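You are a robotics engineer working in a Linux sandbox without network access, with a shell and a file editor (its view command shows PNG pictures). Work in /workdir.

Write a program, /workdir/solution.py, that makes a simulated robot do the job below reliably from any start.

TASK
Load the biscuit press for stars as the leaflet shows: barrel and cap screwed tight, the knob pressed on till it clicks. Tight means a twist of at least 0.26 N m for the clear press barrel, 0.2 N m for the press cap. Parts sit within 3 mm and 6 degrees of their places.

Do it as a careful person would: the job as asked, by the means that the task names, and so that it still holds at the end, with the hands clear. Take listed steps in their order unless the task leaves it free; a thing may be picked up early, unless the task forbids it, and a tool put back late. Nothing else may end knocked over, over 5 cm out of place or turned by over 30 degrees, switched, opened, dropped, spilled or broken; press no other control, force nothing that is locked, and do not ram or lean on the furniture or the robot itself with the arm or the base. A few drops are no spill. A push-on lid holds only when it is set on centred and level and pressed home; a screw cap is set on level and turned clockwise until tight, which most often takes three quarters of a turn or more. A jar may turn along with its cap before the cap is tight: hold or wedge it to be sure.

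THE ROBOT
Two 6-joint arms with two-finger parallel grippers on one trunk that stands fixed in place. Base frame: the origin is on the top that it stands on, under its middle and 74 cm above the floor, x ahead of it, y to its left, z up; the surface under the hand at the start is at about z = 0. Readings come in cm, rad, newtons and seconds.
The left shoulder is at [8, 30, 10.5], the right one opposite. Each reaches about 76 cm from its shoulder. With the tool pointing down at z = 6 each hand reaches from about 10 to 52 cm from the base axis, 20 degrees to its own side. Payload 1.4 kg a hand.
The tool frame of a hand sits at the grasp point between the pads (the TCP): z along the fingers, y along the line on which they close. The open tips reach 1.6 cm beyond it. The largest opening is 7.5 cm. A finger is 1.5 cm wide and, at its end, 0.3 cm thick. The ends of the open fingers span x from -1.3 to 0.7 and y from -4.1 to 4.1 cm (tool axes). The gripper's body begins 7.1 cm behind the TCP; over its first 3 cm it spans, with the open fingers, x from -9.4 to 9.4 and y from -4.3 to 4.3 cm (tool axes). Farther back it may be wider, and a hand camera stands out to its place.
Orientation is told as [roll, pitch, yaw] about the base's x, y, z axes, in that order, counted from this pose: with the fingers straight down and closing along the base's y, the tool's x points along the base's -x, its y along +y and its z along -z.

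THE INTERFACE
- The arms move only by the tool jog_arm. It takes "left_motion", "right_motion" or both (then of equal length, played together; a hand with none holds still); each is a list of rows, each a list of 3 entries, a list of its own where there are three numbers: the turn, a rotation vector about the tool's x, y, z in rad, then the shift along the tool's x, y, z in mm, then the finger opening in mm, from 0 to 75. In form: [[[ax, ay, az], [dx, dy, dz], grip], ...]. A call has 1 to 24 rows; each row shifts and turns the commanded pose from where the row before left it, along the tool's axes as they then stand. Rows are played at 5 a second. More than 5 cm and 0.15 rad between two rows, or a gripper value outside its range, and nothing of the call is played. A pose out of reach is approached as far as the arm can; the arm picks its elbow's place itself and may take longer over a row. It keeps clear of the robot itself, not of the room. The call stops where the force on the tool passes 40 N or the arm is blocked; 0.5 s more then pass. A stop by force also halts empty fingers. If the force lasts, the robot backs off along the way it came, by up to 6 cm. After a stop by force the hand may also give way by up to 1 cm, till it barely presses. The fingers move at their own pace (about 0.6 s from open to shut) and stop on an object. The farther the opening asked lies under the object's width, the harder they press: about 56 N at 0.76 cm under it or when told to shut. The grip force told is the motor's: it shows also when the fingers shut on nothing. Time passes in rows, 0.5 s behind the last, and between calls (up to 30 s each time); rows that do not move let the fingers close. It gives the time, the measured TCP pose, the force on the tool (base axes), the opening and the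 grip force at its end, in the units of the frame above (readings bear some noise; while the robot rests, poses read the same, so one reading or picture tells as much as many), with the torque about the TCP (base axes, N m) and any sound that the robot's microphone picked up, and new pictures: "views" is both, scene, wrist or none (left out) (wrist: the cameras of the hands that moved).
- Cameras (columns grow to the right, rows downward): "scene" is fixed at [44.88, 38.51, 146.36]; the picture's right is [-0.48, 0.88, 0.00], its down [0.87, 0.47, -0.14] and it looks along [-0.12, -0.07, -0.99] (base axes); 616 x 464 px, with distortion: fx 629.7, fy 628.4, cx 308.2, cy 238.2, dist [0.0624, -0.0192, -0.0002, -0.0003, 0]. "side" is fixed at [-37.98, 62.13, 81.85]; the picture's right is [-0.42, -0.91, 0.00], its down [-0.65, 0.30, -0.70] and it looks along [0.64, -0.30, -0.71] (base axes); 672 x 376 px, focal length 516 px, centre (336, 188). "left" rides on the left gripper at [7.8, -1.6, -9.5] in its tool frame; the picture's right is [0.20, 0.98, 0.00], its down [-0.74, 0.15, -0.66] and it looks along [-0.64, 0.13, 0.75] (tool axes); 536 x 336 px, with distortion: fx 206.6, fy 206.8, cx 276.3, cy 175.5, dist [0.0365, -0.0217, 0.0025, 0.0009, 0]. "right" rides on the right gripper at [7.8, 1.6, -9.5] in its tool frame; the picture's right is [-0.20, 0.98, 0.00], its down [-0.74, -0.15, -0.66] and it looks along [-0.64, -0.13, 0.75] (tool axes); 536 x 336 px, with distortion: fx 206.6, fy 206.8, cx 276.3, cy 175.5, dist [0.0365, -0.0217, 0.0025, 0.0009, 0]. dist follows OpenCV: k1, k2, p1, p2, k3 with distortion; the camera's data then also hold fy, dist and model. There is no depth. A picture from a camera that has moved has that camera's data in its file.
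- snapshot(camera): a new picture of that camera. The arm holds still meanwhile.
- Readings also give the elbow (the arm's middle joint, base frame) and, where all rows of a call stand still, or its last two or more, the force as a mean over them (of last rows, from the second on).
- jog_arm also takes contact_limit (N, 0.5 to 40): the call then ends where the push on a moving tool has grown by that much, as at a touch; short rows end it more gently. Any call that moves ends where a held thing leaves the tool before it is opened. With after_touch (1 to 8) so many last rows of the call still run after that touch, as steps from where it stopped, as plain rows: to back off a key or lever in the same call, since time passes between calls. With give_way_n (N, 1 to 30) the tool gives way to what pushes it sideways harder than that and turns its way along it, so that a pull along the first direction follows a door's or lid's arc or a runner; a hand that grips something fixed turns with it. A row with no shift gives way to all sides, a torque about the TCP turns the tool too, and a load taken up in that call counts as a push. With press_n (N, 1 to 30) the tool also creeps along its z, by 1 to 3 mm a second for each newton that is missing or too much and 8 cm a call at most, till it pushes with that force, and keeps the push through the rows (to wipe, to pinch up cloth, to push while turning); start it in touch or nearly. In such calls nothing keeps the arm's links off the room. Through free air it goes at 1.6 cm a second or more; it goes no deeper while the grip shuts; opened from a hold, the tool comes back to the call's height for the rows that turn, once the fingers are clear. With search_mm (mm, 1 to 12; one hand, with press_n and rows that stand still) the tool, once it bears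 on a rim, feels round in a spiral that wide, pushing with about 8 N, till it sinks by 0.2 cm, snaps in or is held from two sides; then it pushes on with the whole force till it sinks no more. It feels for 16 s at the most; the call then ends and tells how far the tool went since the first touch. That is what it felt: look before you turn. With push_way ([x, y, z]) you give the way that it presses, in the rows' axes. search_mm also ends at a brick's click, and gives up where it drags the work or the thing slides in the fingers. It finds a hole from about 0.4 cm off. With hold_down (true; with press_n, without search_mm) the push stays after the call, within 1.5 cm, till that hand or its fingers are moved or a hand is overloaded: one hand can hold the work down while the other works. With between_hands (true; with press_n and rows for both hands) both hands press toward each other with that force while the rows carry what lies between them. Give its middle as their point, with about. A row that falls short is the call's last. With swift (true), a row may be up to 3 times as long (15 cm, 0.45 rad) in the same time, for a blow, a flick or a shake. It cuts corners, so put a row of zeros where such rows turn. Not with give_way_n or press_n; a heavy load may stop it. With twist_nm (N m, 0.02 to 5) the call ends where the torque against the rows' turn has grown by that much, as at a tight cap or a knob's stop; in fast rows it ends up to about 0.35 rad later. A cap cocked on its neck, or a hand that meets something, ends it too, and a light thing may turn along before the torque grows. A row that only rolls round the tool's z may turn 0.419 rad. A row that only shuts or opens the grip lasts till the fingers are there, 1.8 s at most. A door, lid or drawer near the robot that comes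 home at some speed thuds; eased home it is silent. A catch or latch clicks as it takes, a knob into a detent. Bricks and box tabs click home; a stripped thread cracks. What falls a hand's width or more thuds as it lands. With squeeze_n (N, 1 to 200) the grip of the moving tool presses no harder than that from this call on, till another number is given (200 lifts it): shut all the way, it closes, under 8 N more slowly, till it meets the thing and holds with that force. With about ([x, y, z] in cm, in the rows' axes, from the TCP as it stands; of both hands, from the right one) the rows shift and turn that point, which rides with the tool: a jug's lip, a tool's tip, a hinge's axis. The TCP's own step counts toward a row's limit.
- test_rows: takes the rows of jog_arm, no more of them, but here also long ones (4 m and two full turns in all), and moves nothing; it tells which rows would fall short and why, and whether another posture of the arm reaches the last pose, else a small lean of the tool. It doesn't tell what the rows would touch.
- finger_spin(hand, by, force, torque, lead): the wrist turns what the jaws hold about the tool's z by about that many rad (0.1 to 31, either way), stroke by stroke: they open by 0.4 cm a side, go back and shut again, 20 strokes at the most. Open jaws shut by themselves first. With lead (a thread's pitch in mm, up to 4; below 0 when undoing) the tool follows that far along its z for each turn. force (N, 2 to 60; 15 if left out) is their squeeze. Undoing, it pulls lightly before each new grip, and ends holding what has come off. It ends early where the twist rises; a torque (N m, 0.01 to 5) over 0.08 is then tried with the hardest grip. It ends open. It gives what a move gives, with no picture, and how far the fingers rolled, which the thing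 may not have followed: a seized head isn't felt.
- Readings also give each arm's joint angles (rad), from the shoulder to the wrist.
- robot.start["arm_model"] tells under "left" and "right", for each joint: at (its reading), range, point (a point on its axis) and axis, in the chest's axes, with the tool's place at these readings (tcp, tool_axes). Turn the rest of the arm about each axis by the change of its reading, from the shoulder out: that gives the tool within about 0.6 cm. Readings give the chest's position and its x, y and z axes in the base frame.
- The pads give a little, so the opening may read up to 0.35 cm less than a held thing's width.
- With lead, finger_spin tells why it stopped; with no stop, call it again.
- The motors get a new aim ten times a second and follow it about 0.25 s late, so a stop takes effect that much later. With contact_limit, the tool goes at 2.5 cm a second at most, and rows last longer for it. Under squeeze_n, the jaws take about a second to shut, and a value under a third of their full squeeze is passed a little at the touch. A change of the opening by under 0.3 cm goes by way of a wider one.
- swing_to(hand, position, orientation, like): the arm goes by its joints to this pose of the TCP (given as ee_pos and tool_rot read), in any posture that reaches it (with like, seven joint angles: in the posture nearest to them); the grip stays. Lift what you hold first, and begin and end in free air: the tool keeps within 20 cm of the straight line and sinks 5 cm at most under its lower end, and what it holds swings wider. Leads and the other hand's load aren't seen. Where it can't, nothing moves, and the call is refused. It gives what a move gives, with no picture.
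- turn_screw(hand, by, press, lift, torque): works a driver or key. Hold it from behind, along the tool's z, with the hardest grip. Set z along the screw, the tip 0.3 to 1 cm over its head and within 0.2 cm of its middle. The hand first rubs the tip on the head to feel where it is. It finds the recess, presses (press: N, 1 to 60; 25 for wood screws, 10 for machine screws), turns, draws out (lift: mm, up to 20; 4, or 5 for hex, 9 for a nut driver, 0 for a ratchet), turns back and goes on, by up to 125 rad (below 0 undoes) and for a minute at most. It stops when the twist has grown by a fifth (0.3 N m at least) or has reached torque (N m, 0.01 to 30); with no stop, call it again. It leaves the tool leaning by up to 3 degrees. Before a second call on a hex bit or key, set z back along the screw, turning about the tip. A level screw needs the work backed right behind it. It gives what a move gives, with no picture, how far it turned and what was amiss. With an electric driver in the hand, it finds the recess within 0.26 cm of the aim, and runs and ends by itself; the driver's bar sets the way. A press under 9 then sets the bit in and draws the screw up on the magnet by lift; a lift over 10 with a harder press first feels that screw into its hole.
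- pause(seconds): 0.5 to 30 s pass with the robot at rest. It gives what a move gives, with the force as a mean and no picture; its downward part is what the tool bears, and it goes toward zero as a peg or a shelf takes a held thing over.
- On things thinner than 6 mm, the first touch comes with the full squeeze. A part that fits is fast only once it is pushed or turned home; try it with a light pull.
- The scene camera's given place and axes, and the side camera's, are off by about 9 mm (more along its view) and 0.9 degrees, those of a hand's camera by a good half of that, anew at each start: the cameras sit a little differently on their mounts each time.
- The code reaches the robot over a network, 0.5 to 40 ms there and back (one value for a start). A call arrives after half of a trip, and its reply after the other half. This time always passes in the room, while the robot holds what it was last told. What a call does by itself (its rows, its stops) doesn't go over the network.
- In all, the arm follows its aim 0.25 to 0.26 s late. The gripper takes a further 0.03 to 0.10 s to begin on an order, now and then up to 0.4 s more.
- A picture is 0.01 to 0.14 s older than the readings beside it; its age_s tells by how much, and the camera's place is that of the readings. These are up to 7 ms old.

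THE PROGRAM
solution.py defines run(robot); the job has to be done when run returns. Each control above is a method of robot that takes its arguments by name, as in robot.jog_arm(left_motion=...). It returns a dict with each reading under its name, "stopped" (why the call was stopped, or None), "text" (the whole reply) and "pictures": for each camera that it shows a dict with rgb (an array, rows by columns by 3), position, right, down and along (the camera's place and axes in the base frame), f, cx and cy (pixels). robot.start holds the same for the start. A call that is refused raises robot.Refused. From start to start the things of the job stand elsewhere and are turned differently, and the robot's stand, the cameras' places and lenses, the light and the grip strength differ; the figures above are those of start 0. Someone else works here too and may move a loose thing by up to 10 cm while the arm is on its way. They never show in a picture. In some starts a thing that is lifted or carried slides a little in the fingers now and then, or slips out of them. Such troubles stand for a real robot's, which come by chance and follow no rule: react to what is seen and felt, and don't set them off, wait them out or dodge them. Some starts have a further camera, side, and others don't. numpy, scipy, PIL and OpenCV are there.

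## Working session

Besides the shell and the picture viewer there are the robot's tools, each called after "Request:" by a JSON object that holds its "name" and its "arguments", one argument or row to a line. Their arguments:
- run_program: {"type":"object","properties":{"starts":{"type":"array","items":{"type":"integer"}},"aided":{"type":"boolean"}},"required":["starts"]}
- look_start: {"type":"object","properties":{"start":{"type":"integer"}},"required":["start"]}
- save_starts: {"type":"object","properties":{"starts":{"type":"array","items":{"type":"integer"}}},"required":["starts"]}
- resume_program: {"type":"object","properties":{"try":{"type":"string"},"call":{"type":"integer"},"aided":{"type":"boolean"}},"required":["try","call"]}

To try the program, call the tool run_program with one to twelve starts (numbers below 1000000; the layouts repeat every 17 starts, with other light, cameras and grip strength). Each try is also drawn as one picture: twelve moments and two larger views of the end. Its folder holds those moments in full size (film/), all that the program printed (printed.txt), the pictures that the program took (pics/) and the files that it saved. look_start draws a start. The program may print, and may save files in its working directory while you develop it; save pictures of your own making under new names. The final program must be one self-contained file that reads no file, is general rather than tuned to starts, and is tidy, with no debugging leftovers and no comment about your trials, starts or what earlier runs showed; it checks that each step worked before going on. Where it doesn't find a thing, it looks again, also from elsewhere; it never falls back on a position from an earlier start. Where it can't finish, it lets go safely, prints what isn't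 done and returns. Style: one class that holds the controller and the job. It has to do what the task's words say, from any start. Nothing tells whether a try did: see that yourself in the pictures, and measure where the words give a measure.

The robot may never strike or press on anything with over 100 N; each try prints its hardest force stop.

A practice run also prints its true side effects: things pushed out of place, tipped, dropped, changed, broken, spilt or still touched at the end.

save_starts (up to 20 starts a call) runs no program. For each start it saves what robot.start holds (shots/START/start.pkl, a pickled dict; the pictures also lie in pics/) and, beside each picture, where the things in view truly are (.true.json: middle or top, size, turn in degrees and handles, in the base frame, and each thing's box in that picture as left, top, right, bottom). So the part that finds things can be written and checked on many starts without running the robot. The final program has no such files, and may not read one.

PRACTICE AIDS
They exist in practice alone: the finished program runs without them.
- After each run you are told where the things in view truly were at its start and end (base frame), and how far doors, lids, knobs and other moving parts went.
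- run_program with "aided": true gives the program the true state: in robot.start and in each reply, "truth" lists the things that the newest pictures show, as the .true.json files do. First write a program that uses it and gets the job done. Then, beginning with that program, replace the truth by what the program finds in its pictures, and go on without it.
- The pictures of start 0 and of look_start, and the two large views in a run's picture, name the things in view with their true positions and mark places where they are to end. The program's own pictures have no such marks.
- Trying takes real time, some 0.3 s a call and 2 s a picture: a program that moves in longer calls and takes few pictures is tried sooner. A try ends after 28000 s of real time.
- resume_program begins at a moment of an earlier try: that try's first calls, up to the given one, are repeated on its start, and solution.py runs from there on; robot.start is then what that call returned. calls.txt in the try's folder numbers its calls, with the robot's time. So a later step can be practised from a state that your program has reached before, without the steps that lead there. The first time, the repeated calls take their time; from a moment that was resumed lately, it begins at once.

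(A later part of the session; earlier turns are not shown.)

```bash
cd /workdir; cat src/c_motion.py src/e_job.py
```

```text
    # ------------------------------------------------------------------ moving

    def read(self, reply):
        joints = np.array(reply[self.side + '_joint angles'])[JOINTS]
        self.drift(joints - self.joints)
        self.joints, self.reply = joints, reply
        self.width = min(reply[self.side + '_grip_width'], 7.5)

    def strain(self, joints):
        """How far the joints' aim has to lie beyond them for the pads to push straight down."""
        pivots, axes = self.skeleton(joints)
        return np.cross(axes, apply(self.tool(joints), PAD[None]) - pivots) @ -Z * self.push / STIFFNESS

    def rows(self, path, pace):
        """The rows that lead through some joint angles with the joints' friction allowed for, and their last aim."""
        path = np.vstack([self.joints, np.reshape(path, (-1, 6))])
        lag, aims = np.clip(self.aim - self.bias - self.joints, -FRICTION, FRICTION), [self.aim]
        for before, joints in zip(path, path[1:]):
            lag = np.clip(lag + 8 * (joints - before), -FRICTION, FRICTION)
            aim = joints + lag + self.bias + self.strain(joints)
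            aims.append(np.clip(aim, self.limits[:, 0] + 0.004, self.limits[:, 1] - 0.004))
        dense = np.linspace(aims[:-1], aims[1:], 20, endpoint=False, axis=1).reshape(-1, 6)
        dense = np.vstack([dense, aims[-1]])
        poses = self.reading(dense)
        steps = change(poses[:-1], poses[1:])
        progress = np.r_[0, np.cumsum(np.maximum(norm(steps[:, :3]) / pace, norm(steps[:, 3:]) / 0.135) + 1e-9)]
        marks = np.linspace(0, progress[-1], int(progress[-1]) + 2)
        poses = self.reading(np.stack([np.interp(marks, progress, column) for column in dense.T], 1))
        steps = change(np.eye(4), inverse(poses[:-1]) @ poses[1:])
        return [[step[3:].tolist(), (step[:3] * 10).tolist(), 10 * self.opening] for step in steps], aims[-1]

    def play(self, path=(), pace=3.5, look=False, **options):
        """Move through some joint angles, or only the fingers. Returns why the arm did not get there, if it didn't."""
        still = [[[0, 0, 0], [0, 0, 0], 10 * self.opening]]
        rows, aim = self.rows(path, pace) if len(path) else (still, self.aim)
        rows += still * look
        for first in range(0, len(rows), 24):
            views = {'views': 'wrist'} if look and first + 24 >= len(rows) else {}
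            self.read(self.robot.jog_arm(**{self.side + '_motion': rows[first:first + 24]}, **views, **options))
            heard = str(self.reply.get('heard'))
            self.clicked |= self.busy is self.parts['knob'] and ('snap' in heard or 'click' in heard)
            trouble = self.reply['stopped'] or ('out of reach' if 'out of reach' in self.reply['text'] else None)
            if trouble:
                break
        self.aim = aim
        if trouble:
            self.aim, self.bias = self.joints, np.zeros(6)
        if self.held and self.width < self.held.width - 0.5:
            part, self.held = self.held, None
            self.assume(part, pose(self.middle(part) * [1, 1, 0]), 0.1 * STANDING)
            raise Failed(f'the {part.name} slipped out of the fingers')
        if look:
            self.look(None if trouble else self.reply)
        return trouble

    def look(self, reply=None):
        """Take in a picture of the hand camera."""
        reply = reply or self.robot.snapshot(camera=self.side)
        view = self.develop(reply['pictures'][self.side])
        if self.held:
            self.doubt(self.held, [0.02, 0.005, 0.02, 0.1 * DEG, 0.3 * DEG, 0.1 * DEG])
        bearing = max(norm(np.array(self.reply[self.side + '_ft_force'])) - 4, 0)     # a push bends the arm
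        self.covariance[PLAY, PLAY] += np.eye(6) * (0.1 * DEG * bearing) ** 2
        self.track(view, [part.name for part in self.known()] + ['fingers'] * self.surveying)
        self.view = view

    def fingers(self, opening, **options):
        self.opening = float(np.clip(opening, 0, 7.5))
        return self.play(**options)

    def reach(self, goal, about=None):
        """Joint angles for poses of the tool, tilted outward about a point as far as the joints' ends demand."""
        about = goal[..., :3, 3] if about is None else about
        across = unit(np.cross(goal[..., :3, 3] - self.base, Z))
        tilts = np.r_[0:8:1, 8:20:2, 20:50:4].reshape(-1, *[1] * across.ndim) * DEG
        joints, room = self.solve(pose(about, turn(across * tilts)) @ pose(-about) @ goal)
        first = (room > 0.015).argmax(0)
        return np.take_along_axis(joints, first[None, ..., None], 0)[0], room.max(0) > 0.015

    def glide(self, goal, pace=1.0, **options):
        """Move the tool straight to a pose."""
        start = self.tool()
        way = change(start, goal)
        steps = way * np.linspace(0, 1, 2 + int(max(norm(way[:3]) / 0.8, norm(way[3:]) / 0.1)))[1:, None]
        path, possible = self.reach(pose(start[:3, 3] + steps[:, :3], turn(steps[:, 3:]) @ start[:3, :3]))
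        if not possible.all():
            raise Failed('a place is out of reach')
        return self.play(path, pace, **options)

    def trim(self, point, place):
        """The turns of the base, the shoulder and the wrist's pitch that take a point of the tool to a place."""
        at, (pivots, axes), turns = apply(self.tool(), point[None])[0], self.skeleton(self.joints), np.zeros(6)
        turns[[0, 1, 3]] = np.linalg.solve(np.cross(axes, at - pivots)[[0, 1, 3]].T, place - at)
        return turns

    def shift(self, turns, **options):
        """Turn the joints a little, making up for what a load keeps them short of their aim."""
        excess = self.aim - self.bias - self.joints
        self.bias = self.bias + excess - np.clip(excess, -FRICTION, FRICTION)
        return self.play([self.joints + turns], **options)

    def settle(self, point, place, fine=0.0017, height=True):
        """Creep till a point of the tool is at a place, or would get there by the shoulder alone.

        Every joint that moves adds its own stick and slip, so only those move that have to."""
        for count in range(7):
            turns = self.trim(point, place)
            turns *= np.abs(turns) > [fine, 3 * fine if height else np.inf, 0, fine, 0, 0]
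            if not turns.any() or norm(apply(self.tool(), point[None])[0] - place) < 45 * fine:
                break
            self.shift(0.85 * turns)
        return count == 0

    # ------------------------------------------------------------------ keeping clear

    def spheres(self, joints, opening, load=None):
        """Spheres that cover the fingers, the hand, a load (points in the tool's frame) and the arm."""
        finger = FINGER_SPHERES + [0, opening / 2, 0, 0]
        load = np.zeros((0, 3)) if load is None else load
        hand = np.vstack([finger, finger * [1, -1, 1, 1], np.c_[load, np.full(len(load), 0.05)], HAND_SPHERES])
        points, axes = self.skeleton(joints)
        points[..., 2, 2] -= np.interp(joints[..., 2], *ELBOW_DROP)
        arm = [points[..., j, :] + share * (points[..., j + 1, :] - points[..., j, :])
               for j, shares in ((1, (0.4, 0.6, 0.8)), (2, (0, 0.2, 0.4, 0.6, 0.8)), (3, (0, 1))) for share in shares]
        arm = np.stack(arm + [points[..., 4, :] + 3.5 * axes[..., 4, :]], -2)
        return np.concatenate([apply(self.tool(joints), hand[:, :3]), arm], -2), np.r_[hand[:, 3], [3.8] * arm.shape[-2]]

    @staticmethod
    def to_drum(points, radius, low, high):
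        """Distance from points to an upright cylinder on the z axis."""
        out = np.maximum(np.hypot(points[..., 0], points[..., 1]) - radius, 0)
        return np.hypot(out, np.maximum(np.maximum(low - points[..., 2], points[..., 2] - high), 0))

    def to_part(self, part, points, placed=None):
        points = apply(inverse(self.where(part) if placed is None else placed), points)
        return np.min([self.to_drum(points, *drum) for drum in part.drums], 0)

    def to_room(self, points):
        """Distance from points to the trunk, the space behind it, the leaflet and the disc rest."""
        def to_box(frame, low, high):
            local = apply(inverse(frame), points)
            return norm(np.maximum(np.maximum(low - local, local - high), 0))

        gaps = [self.to_drum(points, 6, 0, 9), self.to_drum(points, 3, 0, 150),
                to_box(np.eye(4), np.array([-99, -99, 0]), np.array([-14.5, 12, 11.5])),
                to_box(np.eye(4), np.array([-99, -99, 0]), np.array([-19, 13, 18]))]
        if self.leaflet is not None:
            gaps.append(to_box(self.leaflet, np.array([-22, -30, -1]), np.array([22, 0.6, 33])))
        if self.rest is not None:
            gaps += [to_box(self.rest, np.array([-14.5, -3, 0]), np.array([14.5, 3, 0.7])),
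                     to_box(self.rest, np.array([-14.5, -1.2, 0]), np.array([14.5, 1.2, REST]))]
        return np.min(gaps, 0)

    def to_arm(self, joints, points):
        """How far points are outside the space that the robot keeps free round the upper arm and its base."""
        shoulder, elbow = np.moveaxis(self.skeleton(joints)[0][..., None, 1:3, :], -2, 0)
        upper, points = unit(elbow - shoulder), points - shoulder
        along = np.clip((points * upper).sum(-1), 0, 26)[..., None]
        plate = norm(np.maximum(np.abs(points + shoulder - self.base) - [0.4, 7.6, 4.1], 0))
        return np.minimum(norm(points - along * upper) - 5.2, plate - 4.4)

    def leeway(self, joints):
        """About how far the hand is from where the robot would refuse to go."""
        return (self.to_arm(joints, apply(self.reading(joints), OPEN_HAND[:, :3])) - OPEN_HAND[:, 3]).min(-1)

    def clearance(self, joints, opening=None, load=None, skip=(), straddled=None):
        """The least gap between the arm with its load and everything else, at each set of joint angles."""
        centres, radii = self.spheres(joints, self.opening if opening is None else opening, load)
        fingers, loaded = 2 * len(FINGER_SPHERES), 2 * len(FINGER_SPHERES) + (0 if load is None else len(load))
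        floor = np.where(np.arange(len(radii)) < loaded, -3 if straddled else 0, 0.8)
        gaps = np.minimum(self.to_room(centres), centres[..., 2] - floor)
        gaps[..., :loaded] = np.minimum(gaps[..., :loaded], self.to_arm(joints, centres[..., :loaded, :]) + 1.5)
        for part in self.known():
            if self.root(part) is not self.held and part.name not in skip:
                first = fingers if straddled and self.root(part) is self.root(straddled) else 0
                gaps[..., first:] = np.minimum(gaps[..., first:], self.to_part(part, centres[..., first:, :]))
        return np.minimum((gaps - radii).min(-1), 4)

    def members(self, part):
        return [other for other in self.known() if self.root(other) is part or other is part]

    def hull(self, part):
        """Points that cover a part and all that is mounted on it."""
        return np.vstack([apply(self.where(member), revolve(radius, z, np.arange(8) * np.pi / 4))
                          for member in self.members(part) for radius, low, high in member.drums
                          for z in np.linspace(low, high, 1 + int((high - low + 1.5) / 2))])

    def load(self):
        return apply(inverse(self.tool()), self.hull(self.held)) if self.held else None

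    def grasped(self):
        """The held part's pose in the tool's frame."""
        return inverse(self.tool()) @ self.where(self.held)

    def column(self, joints, rise=None):
        """Joint angles that raise the tool straight from a pose as far as it can go, and the heights that they reach."""
        start = self.tool(joints)
        rise = rise or max(1.5, 32.5 - start[2, 3])
        rises = np.linspace(0, rise, 2 + int(rise / 1.5))
        path, possible = self.reach(pose(rises[:, None] * Z) @ start)
        path[0], possible[0] = joints, True
        count = np.cumprod(possible).sum()
        return path[:count], start[2, 3] + rises[:count]

    def rise(self, height, look=True):
        self.play(self.column(self.joints, max(height, 0.5))[0][1:], 1.5, look)

    def route(self, goal, straddled=None):
        """A clear path to some joint angles, if there is one: up, across and down, no higher than need be."""
        load = self.load()
        (up, up_heights), (down, down_heights) = self.column(self.joints), self.column(goal)
        gaps = [self.clearance(path, load=load, straddled=straddled) for path in (up, down)]
        gaps = [np.minimum.accumulate(np.where(gap > min(gap[0] - 0.15, 1.2), 4, gap)) for gap in gaps]
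        best, widest = None, 0.3
        for height in np.arange(3, 34, 3):
            i, j = (max(np.searchsorted(heights, height) - 1, 0) for heights in (up_heights, down_heights))
            for shares, posture in DETOURS[:1 if height < 31 else None]:
                ends = up[i] + np.outer([0, *shares, 1], down[j] - up[i])
                ends[1:-1, 1:5] = posture
                across = np.linspace(ends[:-1], ends[1:], 4 + int(np.abs(np.diff(ends, axis=0)).max() / 0.05), axis=1).reshape(-1, 6)
                gap = min(self.clearance(across, load=load).min(), self.leeway(across).min() + 0.3, gaps[0][i], gaps[1][j])
                if gap > widest:
                    best, widest = np.vstack([up[1:i + 1], across[1:], down[:j][::-1]]), gap
                if gap > 1.8:
                    return best
        return best

    def travel(self, goal, look=True, straddled=None):
        """Go to some joint angles by a clear path."""
        self.bias = np.clip(self.bias, -0.01, 0.01)
        path = self.route(goal, straddled)
        if path is None:
            raise Failed('no clear way for the arm')
        trouble = self.play(path, 3 if self.held else 4.5, look)
        if trouble and np.abs(self.joints - goal).max() > 0.08:
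            raise Failed(f'the arm was held up ({trouble})')


    # ------------------------------------------------------------------ the steps of the leaflet

    def stand_foot(self, foot, slack=0.3):
        """See that the foot stands upright where there is room to work on it."""
        place = self.free_places(foot, slack)[0]
        if self.held is foot or norm(place - self.where(foot)[:3, 3]) > 0.5:
            self.take(foot, place)
            self.set_down(0)

    def lay_in(self, part):
        """Drop a flat part into the foot, from as low as the fingertips allow."""
        foot = self.parts['foot']
        if part.parent == 'foot':
            self.flatten(part)
        else:
            heading = self.approach(part, foot)
            self.hover(foot, heading, self.above_tips() + 0.22)
            level = self.above_tips() + 0.22
            self.creep_over(lambda: self.top(foot) + level * Z, 0)
            self.lower(self.top(foot) + level * Z, 0)
            self.settle(self.grasped()[:3, 3], self.top(foot) + level * Z, fine=0.0025, height=False)
            self.leave()
        if not self.seated(part):
            raise Failed(f'the {part.name} does not lie flat in the foot')

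    def flatten(self, part):
        """Push a flat part that has caught on the foot's rim inward, with the fingertips just above the rim."""
        foot = self.parts['foot']
        lean, grips = self.where(part)[:3, 2], self.grips(foot.height + 1.1, (0, 8, 16))
        across = np.arctan2(lean[1], lean[0]) + np.array([[-1], [1]]) * np.pi / 2
        spins = pose(axes=self.where(foot)[:3, :3].T @ turn(across * Z))
        index = self.best(*self.rate(self.where(foot) @ spins[:, None] @ grips, 1.5, opening=7.5, straddled=foot))
        if not index:
            raise Failed(f'no room to push the {part.name} in')
        self.reach_for(foot, spins[index[0]], grips[index[1]])
        self.fingers(5.05)
        self.fingers(6.5)
        self.assume(part, pose(Z * SEATS[part.name]), [0.1, 0.1, 0.15, 2 * DEG, 2 * DEG, 0], 'foot')
        self.rise(3)

    def screw_on(self, part):
        """Set a part on its thread, screw it down on the table and tighten it between the hands."""
        foot, rod = self.parts['foot'], self.parts['plunger']
        if part.parent == 'foot':
            self.grip_in_place(part)
            self.shut(part)
        else:
            heading = self.approach(part, rod if part.name == 'cap' else foot)
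            if part.name == 'cap':
                self.insert(rod, heading, 1.4, 0.6)
            self.insert(self.parts['barrel'] if part.name == 'cap' else foot, heading, 0, 0.2 + 0.2 * (part.name == 'cap'))
            self.held, part.turns = None, 0
            self.assume(part, pose(Z * (SEATS[part.name] + TURNS * PITCH)), [0.05, 0.05, 0.1, 0, 0, 0], 'foot')
        self.checkpoint(part.name + '_on')
        self.screw(part, max(TURNS + 0.15 - part.turns, 0.5))
        self.checkpoint(part.name + '_screwed')
        self.lift_press(part)
        tight = self.tighten()
        self.set_down()
        if not tight:
            raise Failed(f'the {part.name} is not tight')

    def slide_in(self, part):
        """Lower a part into the barrel, or over the rod, as far as the fingers can follow it."""
        if part.parent == 'foot':
            return
        target = self.parts['plunger' if part.name == 'sleeve' else 'barrel']
        heading = self.approach(part, target)
        self.insert(target, heading, 0, 0.6)
        level = SEATS[part.name] + 0.1
        if part.name == 'dough':
            level = max(level, self.top(target)[2] + 0.4 + self.above_tips())
        self.glide(self.bring(self.top(target) * [1, 1, 0] + level * Z, heading), pace=0.6, look=True)
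        self.note('in')
        if self.where(part)[2, 3] > level + 0.8:
            raise Failed(f'the {part.name} is stuck')
        self.leave()

    def press_on(self, knob):
        """Set the knob on the rod and push, harder and harder, till it clicks."""
        rod = self.parts['plunger']
        if knob.parent == 'foot':
            self.shut_on(knob, *self.grip_in_place(knob))
        else:
            self.insert(rod, self.approach(knob, rod), 0, 0.6)
        for push in (8, 14, 20, 26, 32):
            if not self.clicked:
                self.bear(push)
        self.note(f'pushed {self.push} {self.clicked}')
        self.bear(0)
        self.leave()
        if not self.clicked:
            raise Failed('the knob has not clicked')

    # ------------------------------------------------------------------ the job

    def recover(self, part):
        """After a mishap: get the hands free of the press, and see anew where it and the part in work are."""
        foot = self.parts['foot']
        self.other.withdraw()
        if self.push:
            self.bear(0)
        if not self.held:
            self.fingers(max(self.opening, self.loose()))
        lowest = apply(self.tool(), self.load() if self.held else TIPS)[:, 2].min()
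        close = norm((self.tool()[:3, 3] - self.middle(foot))[:2]) < 8 and self.held is not foot
        self.rise(max(12, close * self.hull(foot)[:, 2].max()) + 1.5 - lowest)
        if self.held is foot:
            return
        views = self.locate(foot, [self.view])
        if self.root(part) not in (foot, self.held) or part.parent == 'foot' and part.height < 1:
            self.locate(part, views)

    def attempt(self, step, part):
        """Carry out a step, trying again after mishaps."""
        self.busy = part
        for tries in range(6):
            try:
                if tries:
                    self.recover(part)
                    self.stand_foot(self.parts['foot'], slack=1.2)
                return step(part)
            except (Failed, self.robot.Refused) as trouble:
                self.note(f'FAILED {trouble}')
                if tries == 5 or isinstance(trouble, Missing):
                    raise Failed(str(trouble)) from trouble

    def stand_back(self):
        """Set down whatever is still held, and take the hands away."""
        self.push = 0
        self.other.withdraw()
        if self.held:
            self.set_down()
        self.fingers(7.5)
        self.rise(3)

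    def steps(self):
        return [('foot', self.stand_foot), ('star disc', self.lay_in), ('ring', self.lay_in), ('barrel', self.screw_on),
                ('dough', self.slide_in), ('plunger', self.slide_in), ('cap', self.screw_on), ('sleeve', self.slide_in),
                ('knob', self.press_on)]

    def work(self):
        steps = self.steps()
        try:
            self.survey()
            self.other.get_ready(self.leaflet)
            while steps:
                name, step = steps[0]
                self.checkpoint(name)
                self.attempt(step, self.parts[name])
                steps.pop(0)
            print('The press is loaded for stars.')
        except (Failed, self.robot.Refused) as trouble:
            print(f'Stopped because {trouble}. Not done: ' + ', '.join(name for name, _ in steps) + '.')
        try:
            self.stand_back()
        except (Failed, self.robot.Refused) as trouble:
            print(f'Could not stand back because {trouble}.')


def run(robot):
    BiscuitPress(robot).work()
```

```bash
cd /workdir; sed -n 1,290p src/d_skills.py
```

```text
    # ------------------------------------------------------------------ looking for things

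    def viewpoint(self, radius, bearing, tilt, roll):
        """Poses of the tool on the table, by distance and bearing from the arm's base, outward tilt and roll in degrees."""
        bearing, tilt, roll = (turn(np.multiply.outer(angle, axis * DEG)) for angle, axis in ((bearing, Z), (tilt, -Y), (roll, Z)))
        return pose(self.base, bearing) @ pose(np.multiply.outer(radius, X), tilt @ DOWN @ roll)

    def survey(self):
        """Look at the whole table from above everything on it, and find the parts, the leaflet and the rest."""
        self.look(self.robot.start)
        views = [self.view]
        self.glide(pose(Z * 3.5) @ self.tool(), pace=2)
        for radius, bearing, tilt, roll in SURVEY:
            goal = pose(Z * 16.3) @ self.viewpoint(radius, bearing, tilt, roll)
            self.play(np.linspace(self.joints, self.reach(goal)[0], 3)[1:], 4.5, look=True)
            views.append(self.view)
        self.surveying = False
        # The plainest parts come first, as each find makes the arm's pose surer for the next.
        for name in ('clover disc', 'ribbon disc', 'ring', 'star disc', 'foot', 'cap', 'dough', 'knob', 'barrel',
                     'sleeve', 'plunger'):
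            self.believe(self.parts[name], self.search(self.parts[name], views, upright=True), SURE)
            if name == 'foot':
                self.find_leaflet(views)
        for name in GRIPS:
            if self.parts[name].rest is None:
                self.locate(self.parts[name], views)
        self.find_rest()

    def believe(self, part, find, least):
        self.note(f'find {part.name} {find.score:.2f} {getattr(find, "place", "")}')
        if find.score > least:
            self.state, self.covariance, part.rest, part.parent = find.belief
        return find.score > least

    def inspect(self, spot, floor):
        """Two views of a spot from different sides, with the hand and its load above a height."""
        spot, load, free = spot * [1, 1, 0] + 2 * Z, self.load(), np.uint8(self.view.free)
        radius, swing, tilt, roll = np.mgrid[14:52:6, -45:46:15, 7:40:8, -90:91:30].reshape(4, -1)
        goals = self.viewpoint(radius, np.arctan2(*(spot - self.base)[1::-1]) / DEG + swing, tilt, roll)
        goals[:, 2, 3] = floor - apply(goals, TIPS if load is None else np.vstack([TIPS, load]))[..., 2].min(1)
        if self.held:
            cv2.fillConvexPoly(free, cv2.convexHull(np.int32(self.project(apply(inverse(self.mount), load)))), 0)
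        seen = apply(inverse(goals @ self.mount), spot[None])[:, 0]
        field = sample(cv2.distanceTransform(free, cv2.DIST_L2, 3), self.project(seen))[:, 0] * seen[:, 2] / self.focal[0]
        joints, merit = self.rate(goals, 0.5, load=load)
        merit = np.where(field > 3, merit + 0.3 * np.minimum(field, 12) - 0.15 * norm(seen), -np.inf)
        ways, views = unit((goals @ self.mount)[:, :3, 3] - spot), []
        for _ in range(6):
            if len(views) < 2 and (index := self.best(joints, merit)):
                if self.route(joints[index]) is not None:
                    self.travel(joints[index])
                    views.append(self.view)
                merit = merit - 3 * np.exp(-(norm(ways - ways[index]) / 0.4) ** 2)
        return views

    def locate(self, part, views=()):
        """Find a part in some views, or else in new ones from place after place, near its last one first."""
        last = self.base + 30 * X if part.rest is None else self.middle(part)
        floor = 2 + max([12] + [SEATS.get(member.name, 0) + member.height for member in self.members(part) if member is not part])
        spots = self.base + revolve(np.array([[20], [36], [54]]), 0, np.arange(-130, 30, 30) * DEG).reshape(-1, 3)
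        spots = [spot for spot in spots[np.argsort(norm(spots - last))] if spot[1] > -2]
        for spot in [None] * bool(views) + [last] + spots:
            views = views if spot is None else self.inspect(spot, floor)
            find = self.search(part, views, *(() if spot is None else (spot, 25)))
            if self.believe(part, find, SURE if find.upright else np.inf):
                return views
            if find.score > SEEN:
                views = self.inspect(find.place, floor)
                if self.believe(part, self.search(part, views, find.place, 5), (SEEN + SURE) / 2):
                    return views
        raise Missing(f'the {part.name} is nowhere to be seen')

    def expect(self, part, in_view=False):
        """Make sure that the last picture shows a part, or one that it moves with, where it is thought to be."""
        part = self.root(part)
        for second in (False, True):
            scores = [self.view.shown[member.name] for member in self.members(part) if member.name in self.view.shown]
            if max(scores, default=0 if in_view else 1) > SEEN:
                return
            self.note(f'NOT SEEN {part.name} {self.view.shown}')
            if not second:
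                self.doubt(part, 2 * self.jump(part))
                self.look()
        raise Failed(f'the {part.name} is not where it was')

    # ------------------------------------------------------------------ picking and putting down

    def handle(self, part):
        """Height, width, squeeze and tilts for gripping a part. The press is gripped by what is screwed on last."""
        for other in self.members(part)[::-1]:
            if other is not part and other.turns > 1:
                height, width, squeeze, tilts = GRIPS[other.name]
                return SEATS[other.name] + height, width, squeeze, tilts + (30, 36)
        return GRIPS[part.name]

    def mounted(self):
        return [part.name for part in self.members(self.parts['foot'])]

    @staticmethod
    def grips(heights, tilts):
        """Poses of the tool in a part's frame, heading along its x."""
        axes = turn(-Y * np.reshape(tilts, (-1, 1)) * DEG) @ DOWN
        return pose(Z * np.reshape(heights, (-1, 1, 1)), axes).reshape(-1, 4, 4) @ pose(-PAD)

    def leanings(self, part):
        """Poses in which a part may be let go to stand at the origin: upright, or leaning so little that it falls back."""
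        edge, height = part.drums[0][0] * X, max(SEATS.get(other.name, 0) * (other is not part) + other.height
                                                 for other in self.members(part))
        leans = np.array([[0], [0.3], [0.55]]) * np.arctan2(edge[0], height / 2)
        return pose(edge, turn(leans * Y)) @ pose(-edge)

    def rate(self, goals, rise, least=-1.2, **clearance):
        """Joint angles for poses of the tool and their merit, given that it comes down by `rise` with the least leeway."""
        joints, room = self.solve(goals)
        merit, usable = np.full(room.shape, -np.inf), room > 0.03
        if usable.any():
            low = joints[usable]
            high, high_room = self.solve(pose(Z * rise) @ goals[usable], low)
            way = np.stack([low, (low + high) / 2, high])
            gap, leeway = self.clearance(way, **clearance).min(0), self.leeway(way).min(0)
            posture = 0.5 * np.abs(low[:, 5]) + 1.5 * np.abs(low[:, 4] - np.pi / 2) + 4 * np.maximum(0.9 - low[:, 2], 0)
            spare = np.minimum(np.minimum(room[usable], high_room), 0.1)
            roomy = 2 * np.sqrt(np.clip(gap, 0, 3)) + 3 * np.minimum(leeway - 1.3, 0) + 8 * spare
            merit[usable] = np.where((gap > 0.2) & (leeway > least) & (spare > 0), roomy - posture, -np.inf)
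        return joints, merit

    def best(self, joints, merit):
        """The index of the best joint angles that the robot itself also finds possible."""
        for margin in (0.4, 0):
            for flat in np.argsort(-merit, axis=None)[:20]:
                index = np.unravel_index(flat, merit.shape)
                if np.isfinite(merit[index]) and self.allowed(joints[index], margin):
                    return index
        return None

    def allowed(self, joints, margin):
        """Whether the robot would come straight down to some joint angles, and go on by a margin towards its base."""
        up, down = self.column(self.joints)[0][-1], self.column(joints)[0]
        poses = self.reading(np.vstack([self.aim, np.linspace(up, down[-1], 5), down[:10][::-1], joints]))
        poses[-1, :3, 3] += margin * unit(self.base - poses[-1, :3, 3])
        steps = change(np.eye(4), inverse(poses[:-1]) @ poses[1:])
        reply = self.robot.test_rows(left_motion=[[step[3:].tolist(), (step[:3] * 10).tolist(), 10 * self.opening]
                                                  for step in steps])
        self.tested(reply['text'])
        return str(len(steps)) not in str(reply.get('left hand would fall short', '')).split('(')[0]

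    def wide(self, part):
        return min(self.handle(part)[1] + 2.8, 7.5)

    def plan_pick(self, part, grips, place=None, least=-1.2):
        """The best way to take a part, and to stand it at a place: the turn about its axis, and the grip."""
        placed = self.where(part)
        spins = pose(axes=turn((np.arctan2(placed[2, 1], placed[2, 0]) + HEADINGS)[:, None] * Z))
        goals = placed @ spins[:, None] @ grips
        joints, merit = self.rate(goals, 1.5, least, opening=self.wide(part), straddled=part)
        drop = np.abs(goals[..., 2, 1]) * self.wide(part) / 2      # of the lower fingertip
        merit = np.where(drop < np.clip(goals[..., 2, 3] - 2, 0.35, 1), merit - drop, -np.inf)
        merit = merit - 1.7 * np.abs(np.arccos(-grips[:, 2, 2]) - np.arccos(-grips[0, 2, 2]))
        for axes in part.tried:
            merit = merit - 1.5 * (norm(goals[..., :3, :3] - axes).max(-1) < 0.15)
        usable = np.isfinite(merit).any(0)
        if place is not None and usable.any():
            ends = pose(place, turn(HEADINGS[::2, None, None, None] * Z))
            ends = ends if place[2] > 1 else ends @ self.leanings(part)[:, None]
            skip = [part.name] + self.mounted() * int(place[2] > 1 or part.name == 'foot')
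            there = self.rate(ends @ grips[usable], 2.5, opening=self.wide(part), skip=skip, straddled=part)[1].max(0)
            merit[:, usable] += (there - np.arange(len(there))[:, None]).max(0)
        index = self.best(joints, merit)
        return index and (spins[index[0]], grips[index[1]])

    def reach_for(self, part, spin, grip):
        """Bring the open fingers round a part, watching it on the way."""
        def goal(rise=0.0):
            tool = self.where(part) @ spin @ grip
            return pose(Z * (rise + max(0, 0.05 - apply(tool, TIPS)[:, 2].min()))) @ tool

        over, planned = self.hull(self.root(part))[:, 2].max() - apply(goal(), TIPS)[:, 2].min(), self.middle(part)
        self.opening = self.wide(part)
        self.doubt(self.root(part), 0.6 * self.jump(self.root(part)))
        self.travel(self.reach(goal(over + 2))[0])
        self.expect(part)
        if norm(self.middle(part) - planned) > 2:
            raise Failed(f'the {part.name} has been moved')
        self.glide(goal(over + 0.4), look=True)
        self.expect(part)
        self.settle(PAD, apply(goal(over + 0.4), PAD[None])[0], fine=0.005)
        self.glide(goal(), look=True)
        self.expect(part, in_view=True)
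        self.settle(PAD, apply(goal(), PAD[None])[0], fine=0.0025 if part.height > 1 else 0.0012)
        if norm(apply(self.tool(), PAD[None]) - apply(goal(), PAD[None]))[0] > 0.6:
            raise Failed(f'the fingers do not get round the {part.name}')

    def shut(self, part):
        _, width, squeeze, _ = self.handle(part)
        self.fingers(0, squeeze_n=squeeze)
        if abs(self.width - width) > 0.35:
            raise Failed(f'the fingers did not get hold of the {part.name}')

    def shut_on(self, part, spin, grip):
        """Close the fingers. The pads centre the part between them, and leave it where it is otherwise."""
        before = inverse(self.tool()) @ self.where(part) @ spin
        self.shut(part)
        local = inverse(grip)
        shift = (apply(before, grip[None, :3, 3]) - apply(local, grip[None, :3, 3]))[0] * [1, 0, 1]
        self.assume(part, pose(shift) @ local, [0.12, 0.04, 0.1, 1 * DEG, 3 * DEG, 0.5 * DEG], 'hand', PAD)
        self.held, part.width = part, self.width

    def pick(self, part, spin, grip):
        part.tried.append((self.where(part) @ spin @ grip)[:3, :3])
        self.reach_for(part, spin, grip)
        self.shut_on(part, spin, grip)
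        part.tried.clear()
        self.rise(2.5)
        self.expect(part)
        self.note('picked')

    def take(self, part, place):
        """Get hold of a part so that it can be brought upright to a place, setting it down on the way if need be."""
        if self.held and (self.held is not part or self.station(place, straddled=part) is None):
            self.set_down()
        height, _, _, tilts = self.handle(part)
        heights = height * np.array([1, 0.75, 0.55] if part.height > 5 else [1])
        for _ in range(4):
            if self.held:
                return
            if part.name in ('dough', 'sleeve') and self.where(part)[:3, 2] @ unit(self.middle(part) - self.base + Z) < 0:
                part.rest = part.rest @ pose(Z * part.height, turn(X * np.pi))      # either end will do for the top
            if plan := self.plan_pick(part, self.grips(height, tilts), place, 0.7):
                self.pick(part, *plan)
            elif plan := self.plan_pick(part, self.grips(heights[:2], range(0, 85, 5)), self.free_places(part, -np.inf)[0]):
                self.pick(part, *plan)
                if place[2] > 1:
                    self.set_down(-np.inf)
            elif plan := self.plan_pick(part, self.grips(heights, [*range(0, 120, 5), *range(-110, -65, 5)])):
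                self.pick(part, *plan)
                self.set_down(-np.inf)
            else:
                break
        if not self.held:
            raise Failed(f'no room to take the {part.name}')

    def bring(self, place, heading):
        """The tool's pose that sets the held part upright at a place."""
        return pose(place, turn(np.multiply.outer(heading, Z))) @ inverse(self.grasped())

    def loose(self):
        return min(self.width + 1.6, 7.5)

    def station(self, place, **clearance):
        """The best heading for setting the held part at a place."""
        index = self.best(*self.rate(self.bring(place, HEADINGS), 1.5, opening=self.loose(), skip=self.mounted(), **clearance))
        return index and HEADINGS[index[0]]

    def release(self, local, spread, parent=None):
        part, self.held = self.held, None
        self.assume(part, local, spread, parent, apply(local, Z[None] * part.height / 2)[0])
        self.fingers(self.loose())

    def set_down(self, slack=0.3):
        """Put the held part on a free place: upright, or else lying so that the next grip can stand it up."""
        part = self.held
        places = self.free_places(part, slack)
        for leaning in self.leanings(part):
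            for place in places[:4]:
                ends = pose(place, turn(HEADINGS[:, None] * Z))
                if index := self.best(*self.rate(ends @ leaning @ inverse(self.grasped()), 1.5, opening=self.loose(), straddled=part)):
                    return self.put(ends[index], leaning)
        lying = pose(places[:, None, None], turn(HEADINGS[::2, None, None] * Z)) @ self.lying(part)
        again = self.rate(lying @ self.grips(self.handle(part)[0], (55, 65)), 1.5, opening=self.wide(part), straddled=part)[1]
        lying = lying @ pose(axes=turn([0 * Z, np.pi * Z]))
        joints, merit = self.rate(lying @ inverse(self.grasped()), 1.5, opening=self.wide(part), load=self.load(), straddled=part)
        index = self.best(joints, merit + np.maximum(again.max(-1, keepdims=True), -9))
        if not index:
            raise Failed(f'no room to set the {part.name} down')
        self.put(lying[index])

    def put(self, placed, leaning=np.eye(4)):
        """Leave the held part in a pose on the table, or leaning so that it falls into that pose."""
        def goal(rise):
            return pose(rise * Z) @ placed @ leaning @ inverse(self.grasped())

        part = self.held
        self.travel(self.reach(goal(2))[0])
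        self.glide(goal(0.6), look=True)
        self.glide(goal(-0.25), pace=0.4)
        self.note('put')
        off = self.middle(part) - apply(placed @ leaning, Z[None] * part.height / 2)[0]
        self.release(pose(off * [1, 1, 0]) @ placed, 0.4 * STANDING)
        self.rise(self.hull(part)[:, 2].max() + 2 - self.tool()[2, 3])
```

```bash
cd /workdir; sed -n 291,544p src/d_skills.py; cat tools/shim.py; cat exp8.py
```

```text
        self.expect(part)

    def free_places(self, part, slack):
        """Places within easy reach and far from everything else, the best first: the part's own if it is nearly as good."""
        places = self.base + revolve(np.arange(21, 33)[:, None], 0, np.arange(-50, 16, 2) * DEG).reshape(-1, 3)
        places = np.vstack([self.middle(part) * [1, 1, 0], places])
        loose = [other for other in self.known() if other.parent is None and other is not part]
        gaps = [self.to_room(places + Z * 0.5) + 1] + [self.to_part(other, places + Z * 0.5) for other in loose]
        # The elbow comes low on the way to a far part.
        ways = [self.middle(other) - self.base for other in loose if other.name in GRIPS]
        gaps += [np.abs(np.cross(places - self.base, unit(way))[:, 2]) - 5 for way in ways if norm(way) > 57]
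        merit = (-np.exp(-(np.array(gaps) - 6) / 3).sum(0) - 0.01 * (norm(places - self.base) - 27) ** 2
                 - 0.5 * np.maximum(places[:, 1] - 32, 0))
        merit[0] += slack
        best = []
        for _ in range(20):
            best.append(places[merit.argmax()])
            merit[norm(places - best[-1]) < 3.5] = -np.inf
        return np.array(best)

    # ------------------------------------------------------------------ fitting one part to another

    def creep_over(self, place, point):
        """Creep till the shoulder alone would lower a point of the held part's axis to a place."""
        for count in range(4):
            if self.settle(apply(self.grasped(), Z[None] * point)[0], place(), height=False) and count:
                break
            self.look()
        self.note('lined')

    def lower(self, place, point):
        turns = self.trim(apply(self.grasped(), Z[None] * point)[0], place)
        self.shift(turns * [0, 1, 0, 0, 0, 0], pace=0.25)

    def hover(self, target, heading, level):
        """Hold the part level a little above the pose in which its lower end is at a level over the target's top."""
        self.glide(self.bring(self.top(target) + (level + 1.1) * Z, heading), look=True)
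        self.expect(target, in_view=True)
        self.expect(self.held, in_view=True)
        joints = self.reach(self.bring(self.top(target) + level * Z, heading))[0]
        self.shift(joints - self.joints - [0, 0.45 / (norm(self.top(target)[:2] - self.base[:2]) - 2), 0, 0, 0, 0], pace=1)

    def approach(self, part, target):
        """Fetch a part to just beyond the target's top, where the camera sees them both. Returns its heading."""
        self.take(part, self.top(target))
        heading, planned = self.station(self.top(target)), self.top(target)
        if heading is None:
            raise Failed(f'no room to fit the {part.name}')
        self.doubt(self.parts['foot'], 0.2 * STANDING)
        self.travel(self.reach(self.bring(planned + revolve(3, 2.5, heading), heading))[0])
        self.note('aside')
        self.expect(target)
        self.expect(part)
        if norm(self.top(target) - planned) > 2:
            raise Failed('the press has been moved')
        return heading

    def depth(self, target):
        """How far the held part's lower end is under the target's top."""
        return self.top(target)[2] - self.where(self.held)[2, 3]

    def hangs(self):
        """Lift the hand a little, and see whether the foot comes with it."""
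        foot = self.parts['foot']
        standing, low = self.where(foot), self.tool()
        self.rise(2.5, look=False)
        views = [self.develop(self.robot.snapshot(camera='left')['pictures']['left'])]
        stays, follows = (self.suppose(foot, placed, [0.1, 0.1, 0.1, DEG, DEG, 0], views).score
                          for placed in (standing, self.tool() @ inverse(low) @ standing))
        self.note(f'stays {stays:.2f} follows {follows:.2f}')
        return follows >= stays

    def caught(self):
        """Whether the held barrel's thread has taken the foot, which is too shallow a fit to be told by its depth."""
        low = self.tool()
        if not self.hangs():
            return False
        self.doubt(self.parts['foot'], 0.3 * STANDING)
        self.glide(pose(-0.3 * Z) @ low, pace=0.8, look=True)
        self.note('back')
        return True

    def insert(self, target, heading, inset, depth):
        """Mate the held part with the target's top, or else feel round it. They meet when the part is down by `inset`."""
        for off in revolve(np.array([0, 0, 0.15, 0.15, 0.15, 0.15]), 0, heading + np.array([0, 0, 0, 2, 1, 3]) * np.pi / 2):
            self.hover(target, heading, -inset)
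            self.creep_over(lambda: self.top(target) + off, inset)
            self.lower(self.top(target) + off - 0.3 * Z, inset)
            self.glide(self.bring(self.top(target) + off - (inset + depth + 0.5) * Z, heading), pace=0.4, look=True)
            self.note(f'down {self.depth(target):.2f}')
            if self.caught() if self.held.name == 'barrel' else self.depth(target) > inset + depth - 0.1:
                return
        raise Failed(f'the {self.held.name} does not fit on the {target.name}')

    def leave(self):
        """Let the held part go to its seat, and draw back."""
        part, foot = self.held, self.parts['foot']
        self.release(pose(Z * SEATS[part.name]), [0.1, 0.1, 0.15, 2 * DEG, 2 * DEG, 0], 'foot')
        self.doubt(foot, 0.2 * STANDING)
        self.rise(max(self.hull(foot)[:, 2].max() + 2.5 - self.tool()[2, 3], 3))
        self.note('left', part.name)

    def seated(self, part):
        """Whether the last picture shows a part level in its seat."""
        local = inverse(self.where(self.parts['foot'])) @ self.where(part)
        return (self.view.shown.get(part.name, 0) > SURE and local[2, 2] > np.cos(6 * DEG)
                and abs(local[2, 3] - SEATS[part.name]) < 0.3)

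    def above_tips(self):
        """How far the held part's lower end is over the fingertips."""
        return self.where(self.held)[2, 3] - apply(self.tool(), TIPS)[:, 2].min()

    def grip_in_place(self, part):
        """Bring the fingers round a part that is on the press already."""
        height, _, _, tilts = GRIPS[part.name]
        plan = self.plan_pick(part, self.grips(height, tilts))
        if not plan:
            raise Failed(f'no room to grip the {part.name}')
        self.reach_for(part, *plan)
        return plan

    def bear(self, push):
        """Push straight down with so many newtons."""
        self.push, self.bias = push, np.zeros(6)
        self.play([self.joints], pace=0.8)

    # ------------------------------------------------------------------ screwing

    def arc(self, centre, angle):
        """Joint angles that turn the tool about the upright through a point, as far as it can, and how far that is."""
        angles = np.linspace(0, angle, 2 + int(abs(angle) / 0.1))
        goals = pose(centre, turn(angles[:, None] * Z)) @ pose(-centre) @ self.tool()
        path, room = self.solve(goals, self.joints)
        gap = self.clearance(path, skip=self.mounted())
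        count = np.cumprod((room > np.clip(room[0] - 0.002, 0, 0.06)) & (gap > min(gap[0] - 0.01, 1)))[1:].sum()
        return path[1:count + 1], abs(angles[count])

    def heading(self):
        return np.arctan2(-self.tool()[1, 0], -self.tool()[0, 0])

    def regrip(self, part):
        """Open the fingers, turn back anticlockwise and grip the part again."""
        height, _, _, tilts = GRIPS[part.name]
        self.fingers(7.5, look=True)
        self.play(self.arc(self.middle(part), 4.2)[0], look=True)
        self.expect(part)
        goal = pose(self.where(part)[:3, 3], turn(Z * self.heading())) @ self.grips(height, tilts[0])[0]
        self.glide(goal)
        self.settle(PAD, apply(goal, PAD[None])[0], fine=0.003)
        self.shut(part)

    def screw(self, part, turns):
        """Turn the gripped part clockwise, pressing on it so that the foot stays put."""
        for stroke in range(14):
            path, angle = self.arc(apply(self.tool(), PAD[None])[0], -min(2 * np.pi * turns, 4.2))
            self.bear(12)
            self.play(path)
            self.note(f'turned {angle:.1f}')
            self.bear(0)
            turns, part.turns = turns - angle / (2 * np.pi), part.turns + angle / (2 * np.pi)
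            self.doubt(self.parts['foot'], 0.4 * STANDING)
            self.assume(part, pose(Z * (SEATS[part.name] + PITCH * max(TURNS - part.turns, 0))), [0.03, 0.03, 0.1, 0, 0, 0], 'foot')
            if turns < 0.02:
                return
            self.regrip(part)
        raise Failed(f'no room to turn the {part.name}')

    def twist(self):
        """The twist on the held press, as the mean of what the two arms feel."""
        placed, felt = self.where(self.held), []
        for side in ('left', 'right'):
            lever = (self.reply[side + '_ee_pos'] - placed[:3, 3]) / 100
            felt.append(placed[:3, 2] @ (self.reply[side + '_wrist_torque'] + np.cross(lever, self.reply[side + '_ft_force'])))
        return (felt[0] - felt[1]) / 2

    def lift_press(self, part):
        """Lift the press by the gripped part, and see that the foot comes with it."""
        foot = self.parts['foot']
        self.look()
        standing, tilt = self.where(foot), np.arccos(-self.tool()[2, 2]) / DEG
        spin = pose(axes=standing[:3, :3].T @ turn(Z * self.heading()))
        self.shut_on(foot, spin, self.grips(self.handle(foot)[0], tilt)[0])
        if not self.hangs():
            self.assume(part, inverse(self.tool()) @ self.where(part), 0.3 * SLIDING, 'hand', PAD)
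            self.assume(foot, standing, 0.3 * STANDING)
            self.held, part.width, part.turns = part, self.width, 0
            raise Failed(f'the thread of the {part.name} has not taken')
        self.look()
        self.note('lifted', part.name)

    def tighten(self):
        """Twist the held press while the other hand holds its foot. Returns whether it got tight."""
        foot = self.parts['foot']
        self.travel(self.reach(nudge(np.array(MEETING)) @ pose(axes=turn(10 * DEG * Z)) @ inverse(self.grasped()))[0])
        self.note('there')
        self.expect(foot)
        self.other.hold(self.where(foot))
        self.play()
        placed, start, zero, twists = self.where(foot), self.tool(), self.twist(), [0, 0]
        for angle in np.arange(0.04, 1.3, 0.04):
            joints, room = self.solve(pose(placed[:3, 3], turn(-angle * placed[:3, 2])) @ pose(-placed[:3, 3]) @ start, self.joints)
            if room < 0.02 or self.play([joints]):
                break
            twists.append(self.twist() - zero)
            if np.mean(twists[-2:]) > TIGHT:
                break
        self.note(f'twists {np.round(twists[2:], 2)}')
        self.other.withdraw()
        self.doubt(foot, SLIDING)
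        self.look()
        self.note('twisted')
        return np.mean(twists[-2:]) > TIGHT

    def get_ready(self, leaflet):
        """For the right arm: rise with shut fingers, swerving towards the wall as far as the leaflet demands."""
        self.look(self.robot.start)
        self.fingers(1)
        edge = apply(leaflet, np.array([[-10, 0, 32.5], [10, 0, 32.5]]))[:, 1].min()
        for swerve in (np.clip((self.base[1] + 8 - edge) / 3.6, 0, 1), 0.5):
            if not any(self.play([joints * [swerve, 1, 1, 1, 1, 1]], 2, look=True) for joints in RISING):
                self.play([WAITING], 4.5)
                self.fingers(7.5, look=True)
                self.surveying = False
                return
        raise Failed('the right arm was held up')

    def hold(self, placed):
        """For the right arm: come over the leaflet and grip the foot, which is near a pose."""
        foot = self.parts['foot']
        self.assume(foot, placed, [0.4, 0.4, 0.4, DEG, DEG, DEG])
        self.assume(self.parts['barrel'], pose(Z * SEATS['barrel']), np.zeros(6), 'foot')
        towards = inverse(placed)[:3, :3] @ revolve(1, 0, 75 * DEG)
        grip = pose(axes=turn(Z * np.arctan2(towards[1], towards[0]))) @ self.grips(2.2, 80)[0]

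        def goal(short):
            return self.solve(self.where(foot) @ grip @ pose(-short * Z), np.r_[1.15, WAITING[1:]])[0]

        self.retreat = [np.r_[goal(9)[0], WAITING[1:]], WAITING]
        self.play([self.retreat[0], goal(9)], 4.5, look=True)
        self.retreat.insert(0, self.joints)
        for short in (7, 4, 0):
            self.expect(foot, in_view=True)
            self.play([goal(short)], 1.5, look=short > 0)
        self.fingers(0, squeeze_n=60)
        self.note('holding')
        if abs(self.width - GRIPS['foot'][1]) > 0.35:
            raise Failed('the right hand did not get hold of the foot')

    def withdraw(self):
        """For the right arm: let go and return to where it waits."""
        if self.retreat:
            self.fingers(7.5)
            self.play(self.retreat, 3.5)
            self.retreat = []


# ===================================================================== development shim
import pickle, time, traceback
NAMES={'press foot':'foot','star disc':'star disc','sealing ring':'ring','clear press barrel':'barrel','roll of chilled dough':'dough','plunger':'plunger','press cap':'cap','brass stop sleeve':'sleeve','palm knob':'knob','ribbon disc':'ribbon disc','clover disc':'clover disc'}
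np.set_printoptions(precision=2,suppress=True,linewidth=200)
class Logged:
    def __init__(s,robot):
        s.r=robot; s.start=robot.start; s.Refused=robot.Refused; s.log=[]; s.truth={}; s.fresh=set(); s.keep('start',{},robot.start); s.n=0
    def keep(s,name,kw,o):
        d=dict(o); d['call']=name; d['kw']=kw; s.log.append(d)
        if o.get('pictures'):
            s.fresh=set()
            for t in o.get('truth') or []: s.truth[NAMES.get(t['name'],t['name'])]=t; s.fresh.add(NAMES.get(t['name'],t['name']))
    def __getattr__(s,name):
        def f(**kw):
            o=getattr(s.r,name)(**kw); s.keep(name,kw,o); s.n+=1; return o
        return f
class Dev(BiscuitPress):
    def __init__(s,robot,side='left'):
        s.seeded=set(); s.watch=['foot']
        if len(robot.start.get('pictures') or {})<3: robot.start=pickle.load(open('/workdir/shots/1/start.pkl','rb'))
        super().__init__(robot,side)
    def say(s,*a):
        with open('dev.txt','a') as f: print(*[x.replace('np.float64','') if isinstance(x,str) else x for x in a],file=f)
    def tested(s,text):
        if 'every row is in reach' not in text: s.say('   test_rows:',text[:300])
    def look(s,reply=None):
        if SEED and s.side=='left': s.seed()
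        super().look(reply); v=s.view
        s.robot.log[-1]['snap']=dict(state=s.state.copy(),parts={p.name:(p.rest,p.parent) for p in s.known()},side=s.side,joints=v.joints,width=v.width,shown=v.shown,matched=[n for n,e in v.shown.items() if e>SEEN])
    def seed(s):
        for n,t in s.robot.truth.items():
            if n in s.seeded: continue
            s.seeded.add(n); c=np.array(t['centre'])
            if n in s.parts and t['tilt']==0: s.assume(s.parts[n],pose([*c[:2],t['foot_top_z'][0]]),0.4*STANDING)
            if n=='disc rest': s.rest=pose([*c[:2],0],turn(Z*t['yaw']*DEG))
            if n=='leaflet': s.leaflet=pose([*c[:2],0],turn(Z*(t['yaw']+180)*DEG))@pose([0,9.65,0],turn(X*35.5*DEG))
    def note(s,tag,*names):
        o=s.reply; r1=lambda v,n=1:'['+' '.join(f'{x:.{n}f}' for x in v)+']'
        if tag.startswith('find'): return s.say(f'[{s.robot.n}] {tag}',s.robot.truth.get(tag[5:].split(' 0.')[0],{}).get('centre'))
        line=f"[{s.robot.n}] {tag} F={r1(o[s.side+'_ft_force'],0)} w={s.width}"
        ex=[l for l in o['text'].split('\n') if not l.startswith(('left','right','chest','time_s','pictures','truth','stops so far'))]
        if ex: line+=' '+str(ex)
        if s.robot.log[-1].get('pictures') and s.view:
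            for n in dict.fromkeys([*names,*([s.held.name] if s.held else []),*getattr(s,'watch',())]):
                p=s.parts[n]
                if n in s.robot.fresh and p.rest is not None:
                    t=s.robot.truth[n]; W=s.where(p); c=apply(W,Z[None]*p.height/2)[0]; sh=s.view.shown.get(n)
                    line+=f" | {n[:4]} {r1(t['centre'])} t{t['tilt']} d{r1(c-t['centre'],2)} t{np.arccos(min(1,W[2,2]))/DEG:.1f}"+(f" ev{sh:.2f}" if sh is not None else '')
        s.say(line+(' R' if s.side=='right' else ''))
    def checkpoint(s,tag):
        f=lambda x:{k:v for k,v in x.__dict__.items() if k not in('robot','view','other')}
        pickle.dump((f(s),f(s.other),s.robot.truth),open(f'ck_{tag.replace(" ","_")}.pkl','wb')); s.say(f'== {tag} after call {s.robot.n} t={s.reply["time_s"]}')
    def restore(s,path):
        d,o,tr=pickle.load(open(path,'rb')); s.__dict__.update(d); s.other.__dict__.update(o); s.robot.truth={**tr,**s.robot.truth}
def run(robot):
    r=Logged(robot); d=Dev(r)
    try: experiment(d)
    except Exception: d.say(traceback.format_exc()); print(traceback.format_exc()[-300:])
    finally: pickle.dump(r.log,open('log.pkl','wb'))
SEED=False
def experiment(d):
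    d.work()
```

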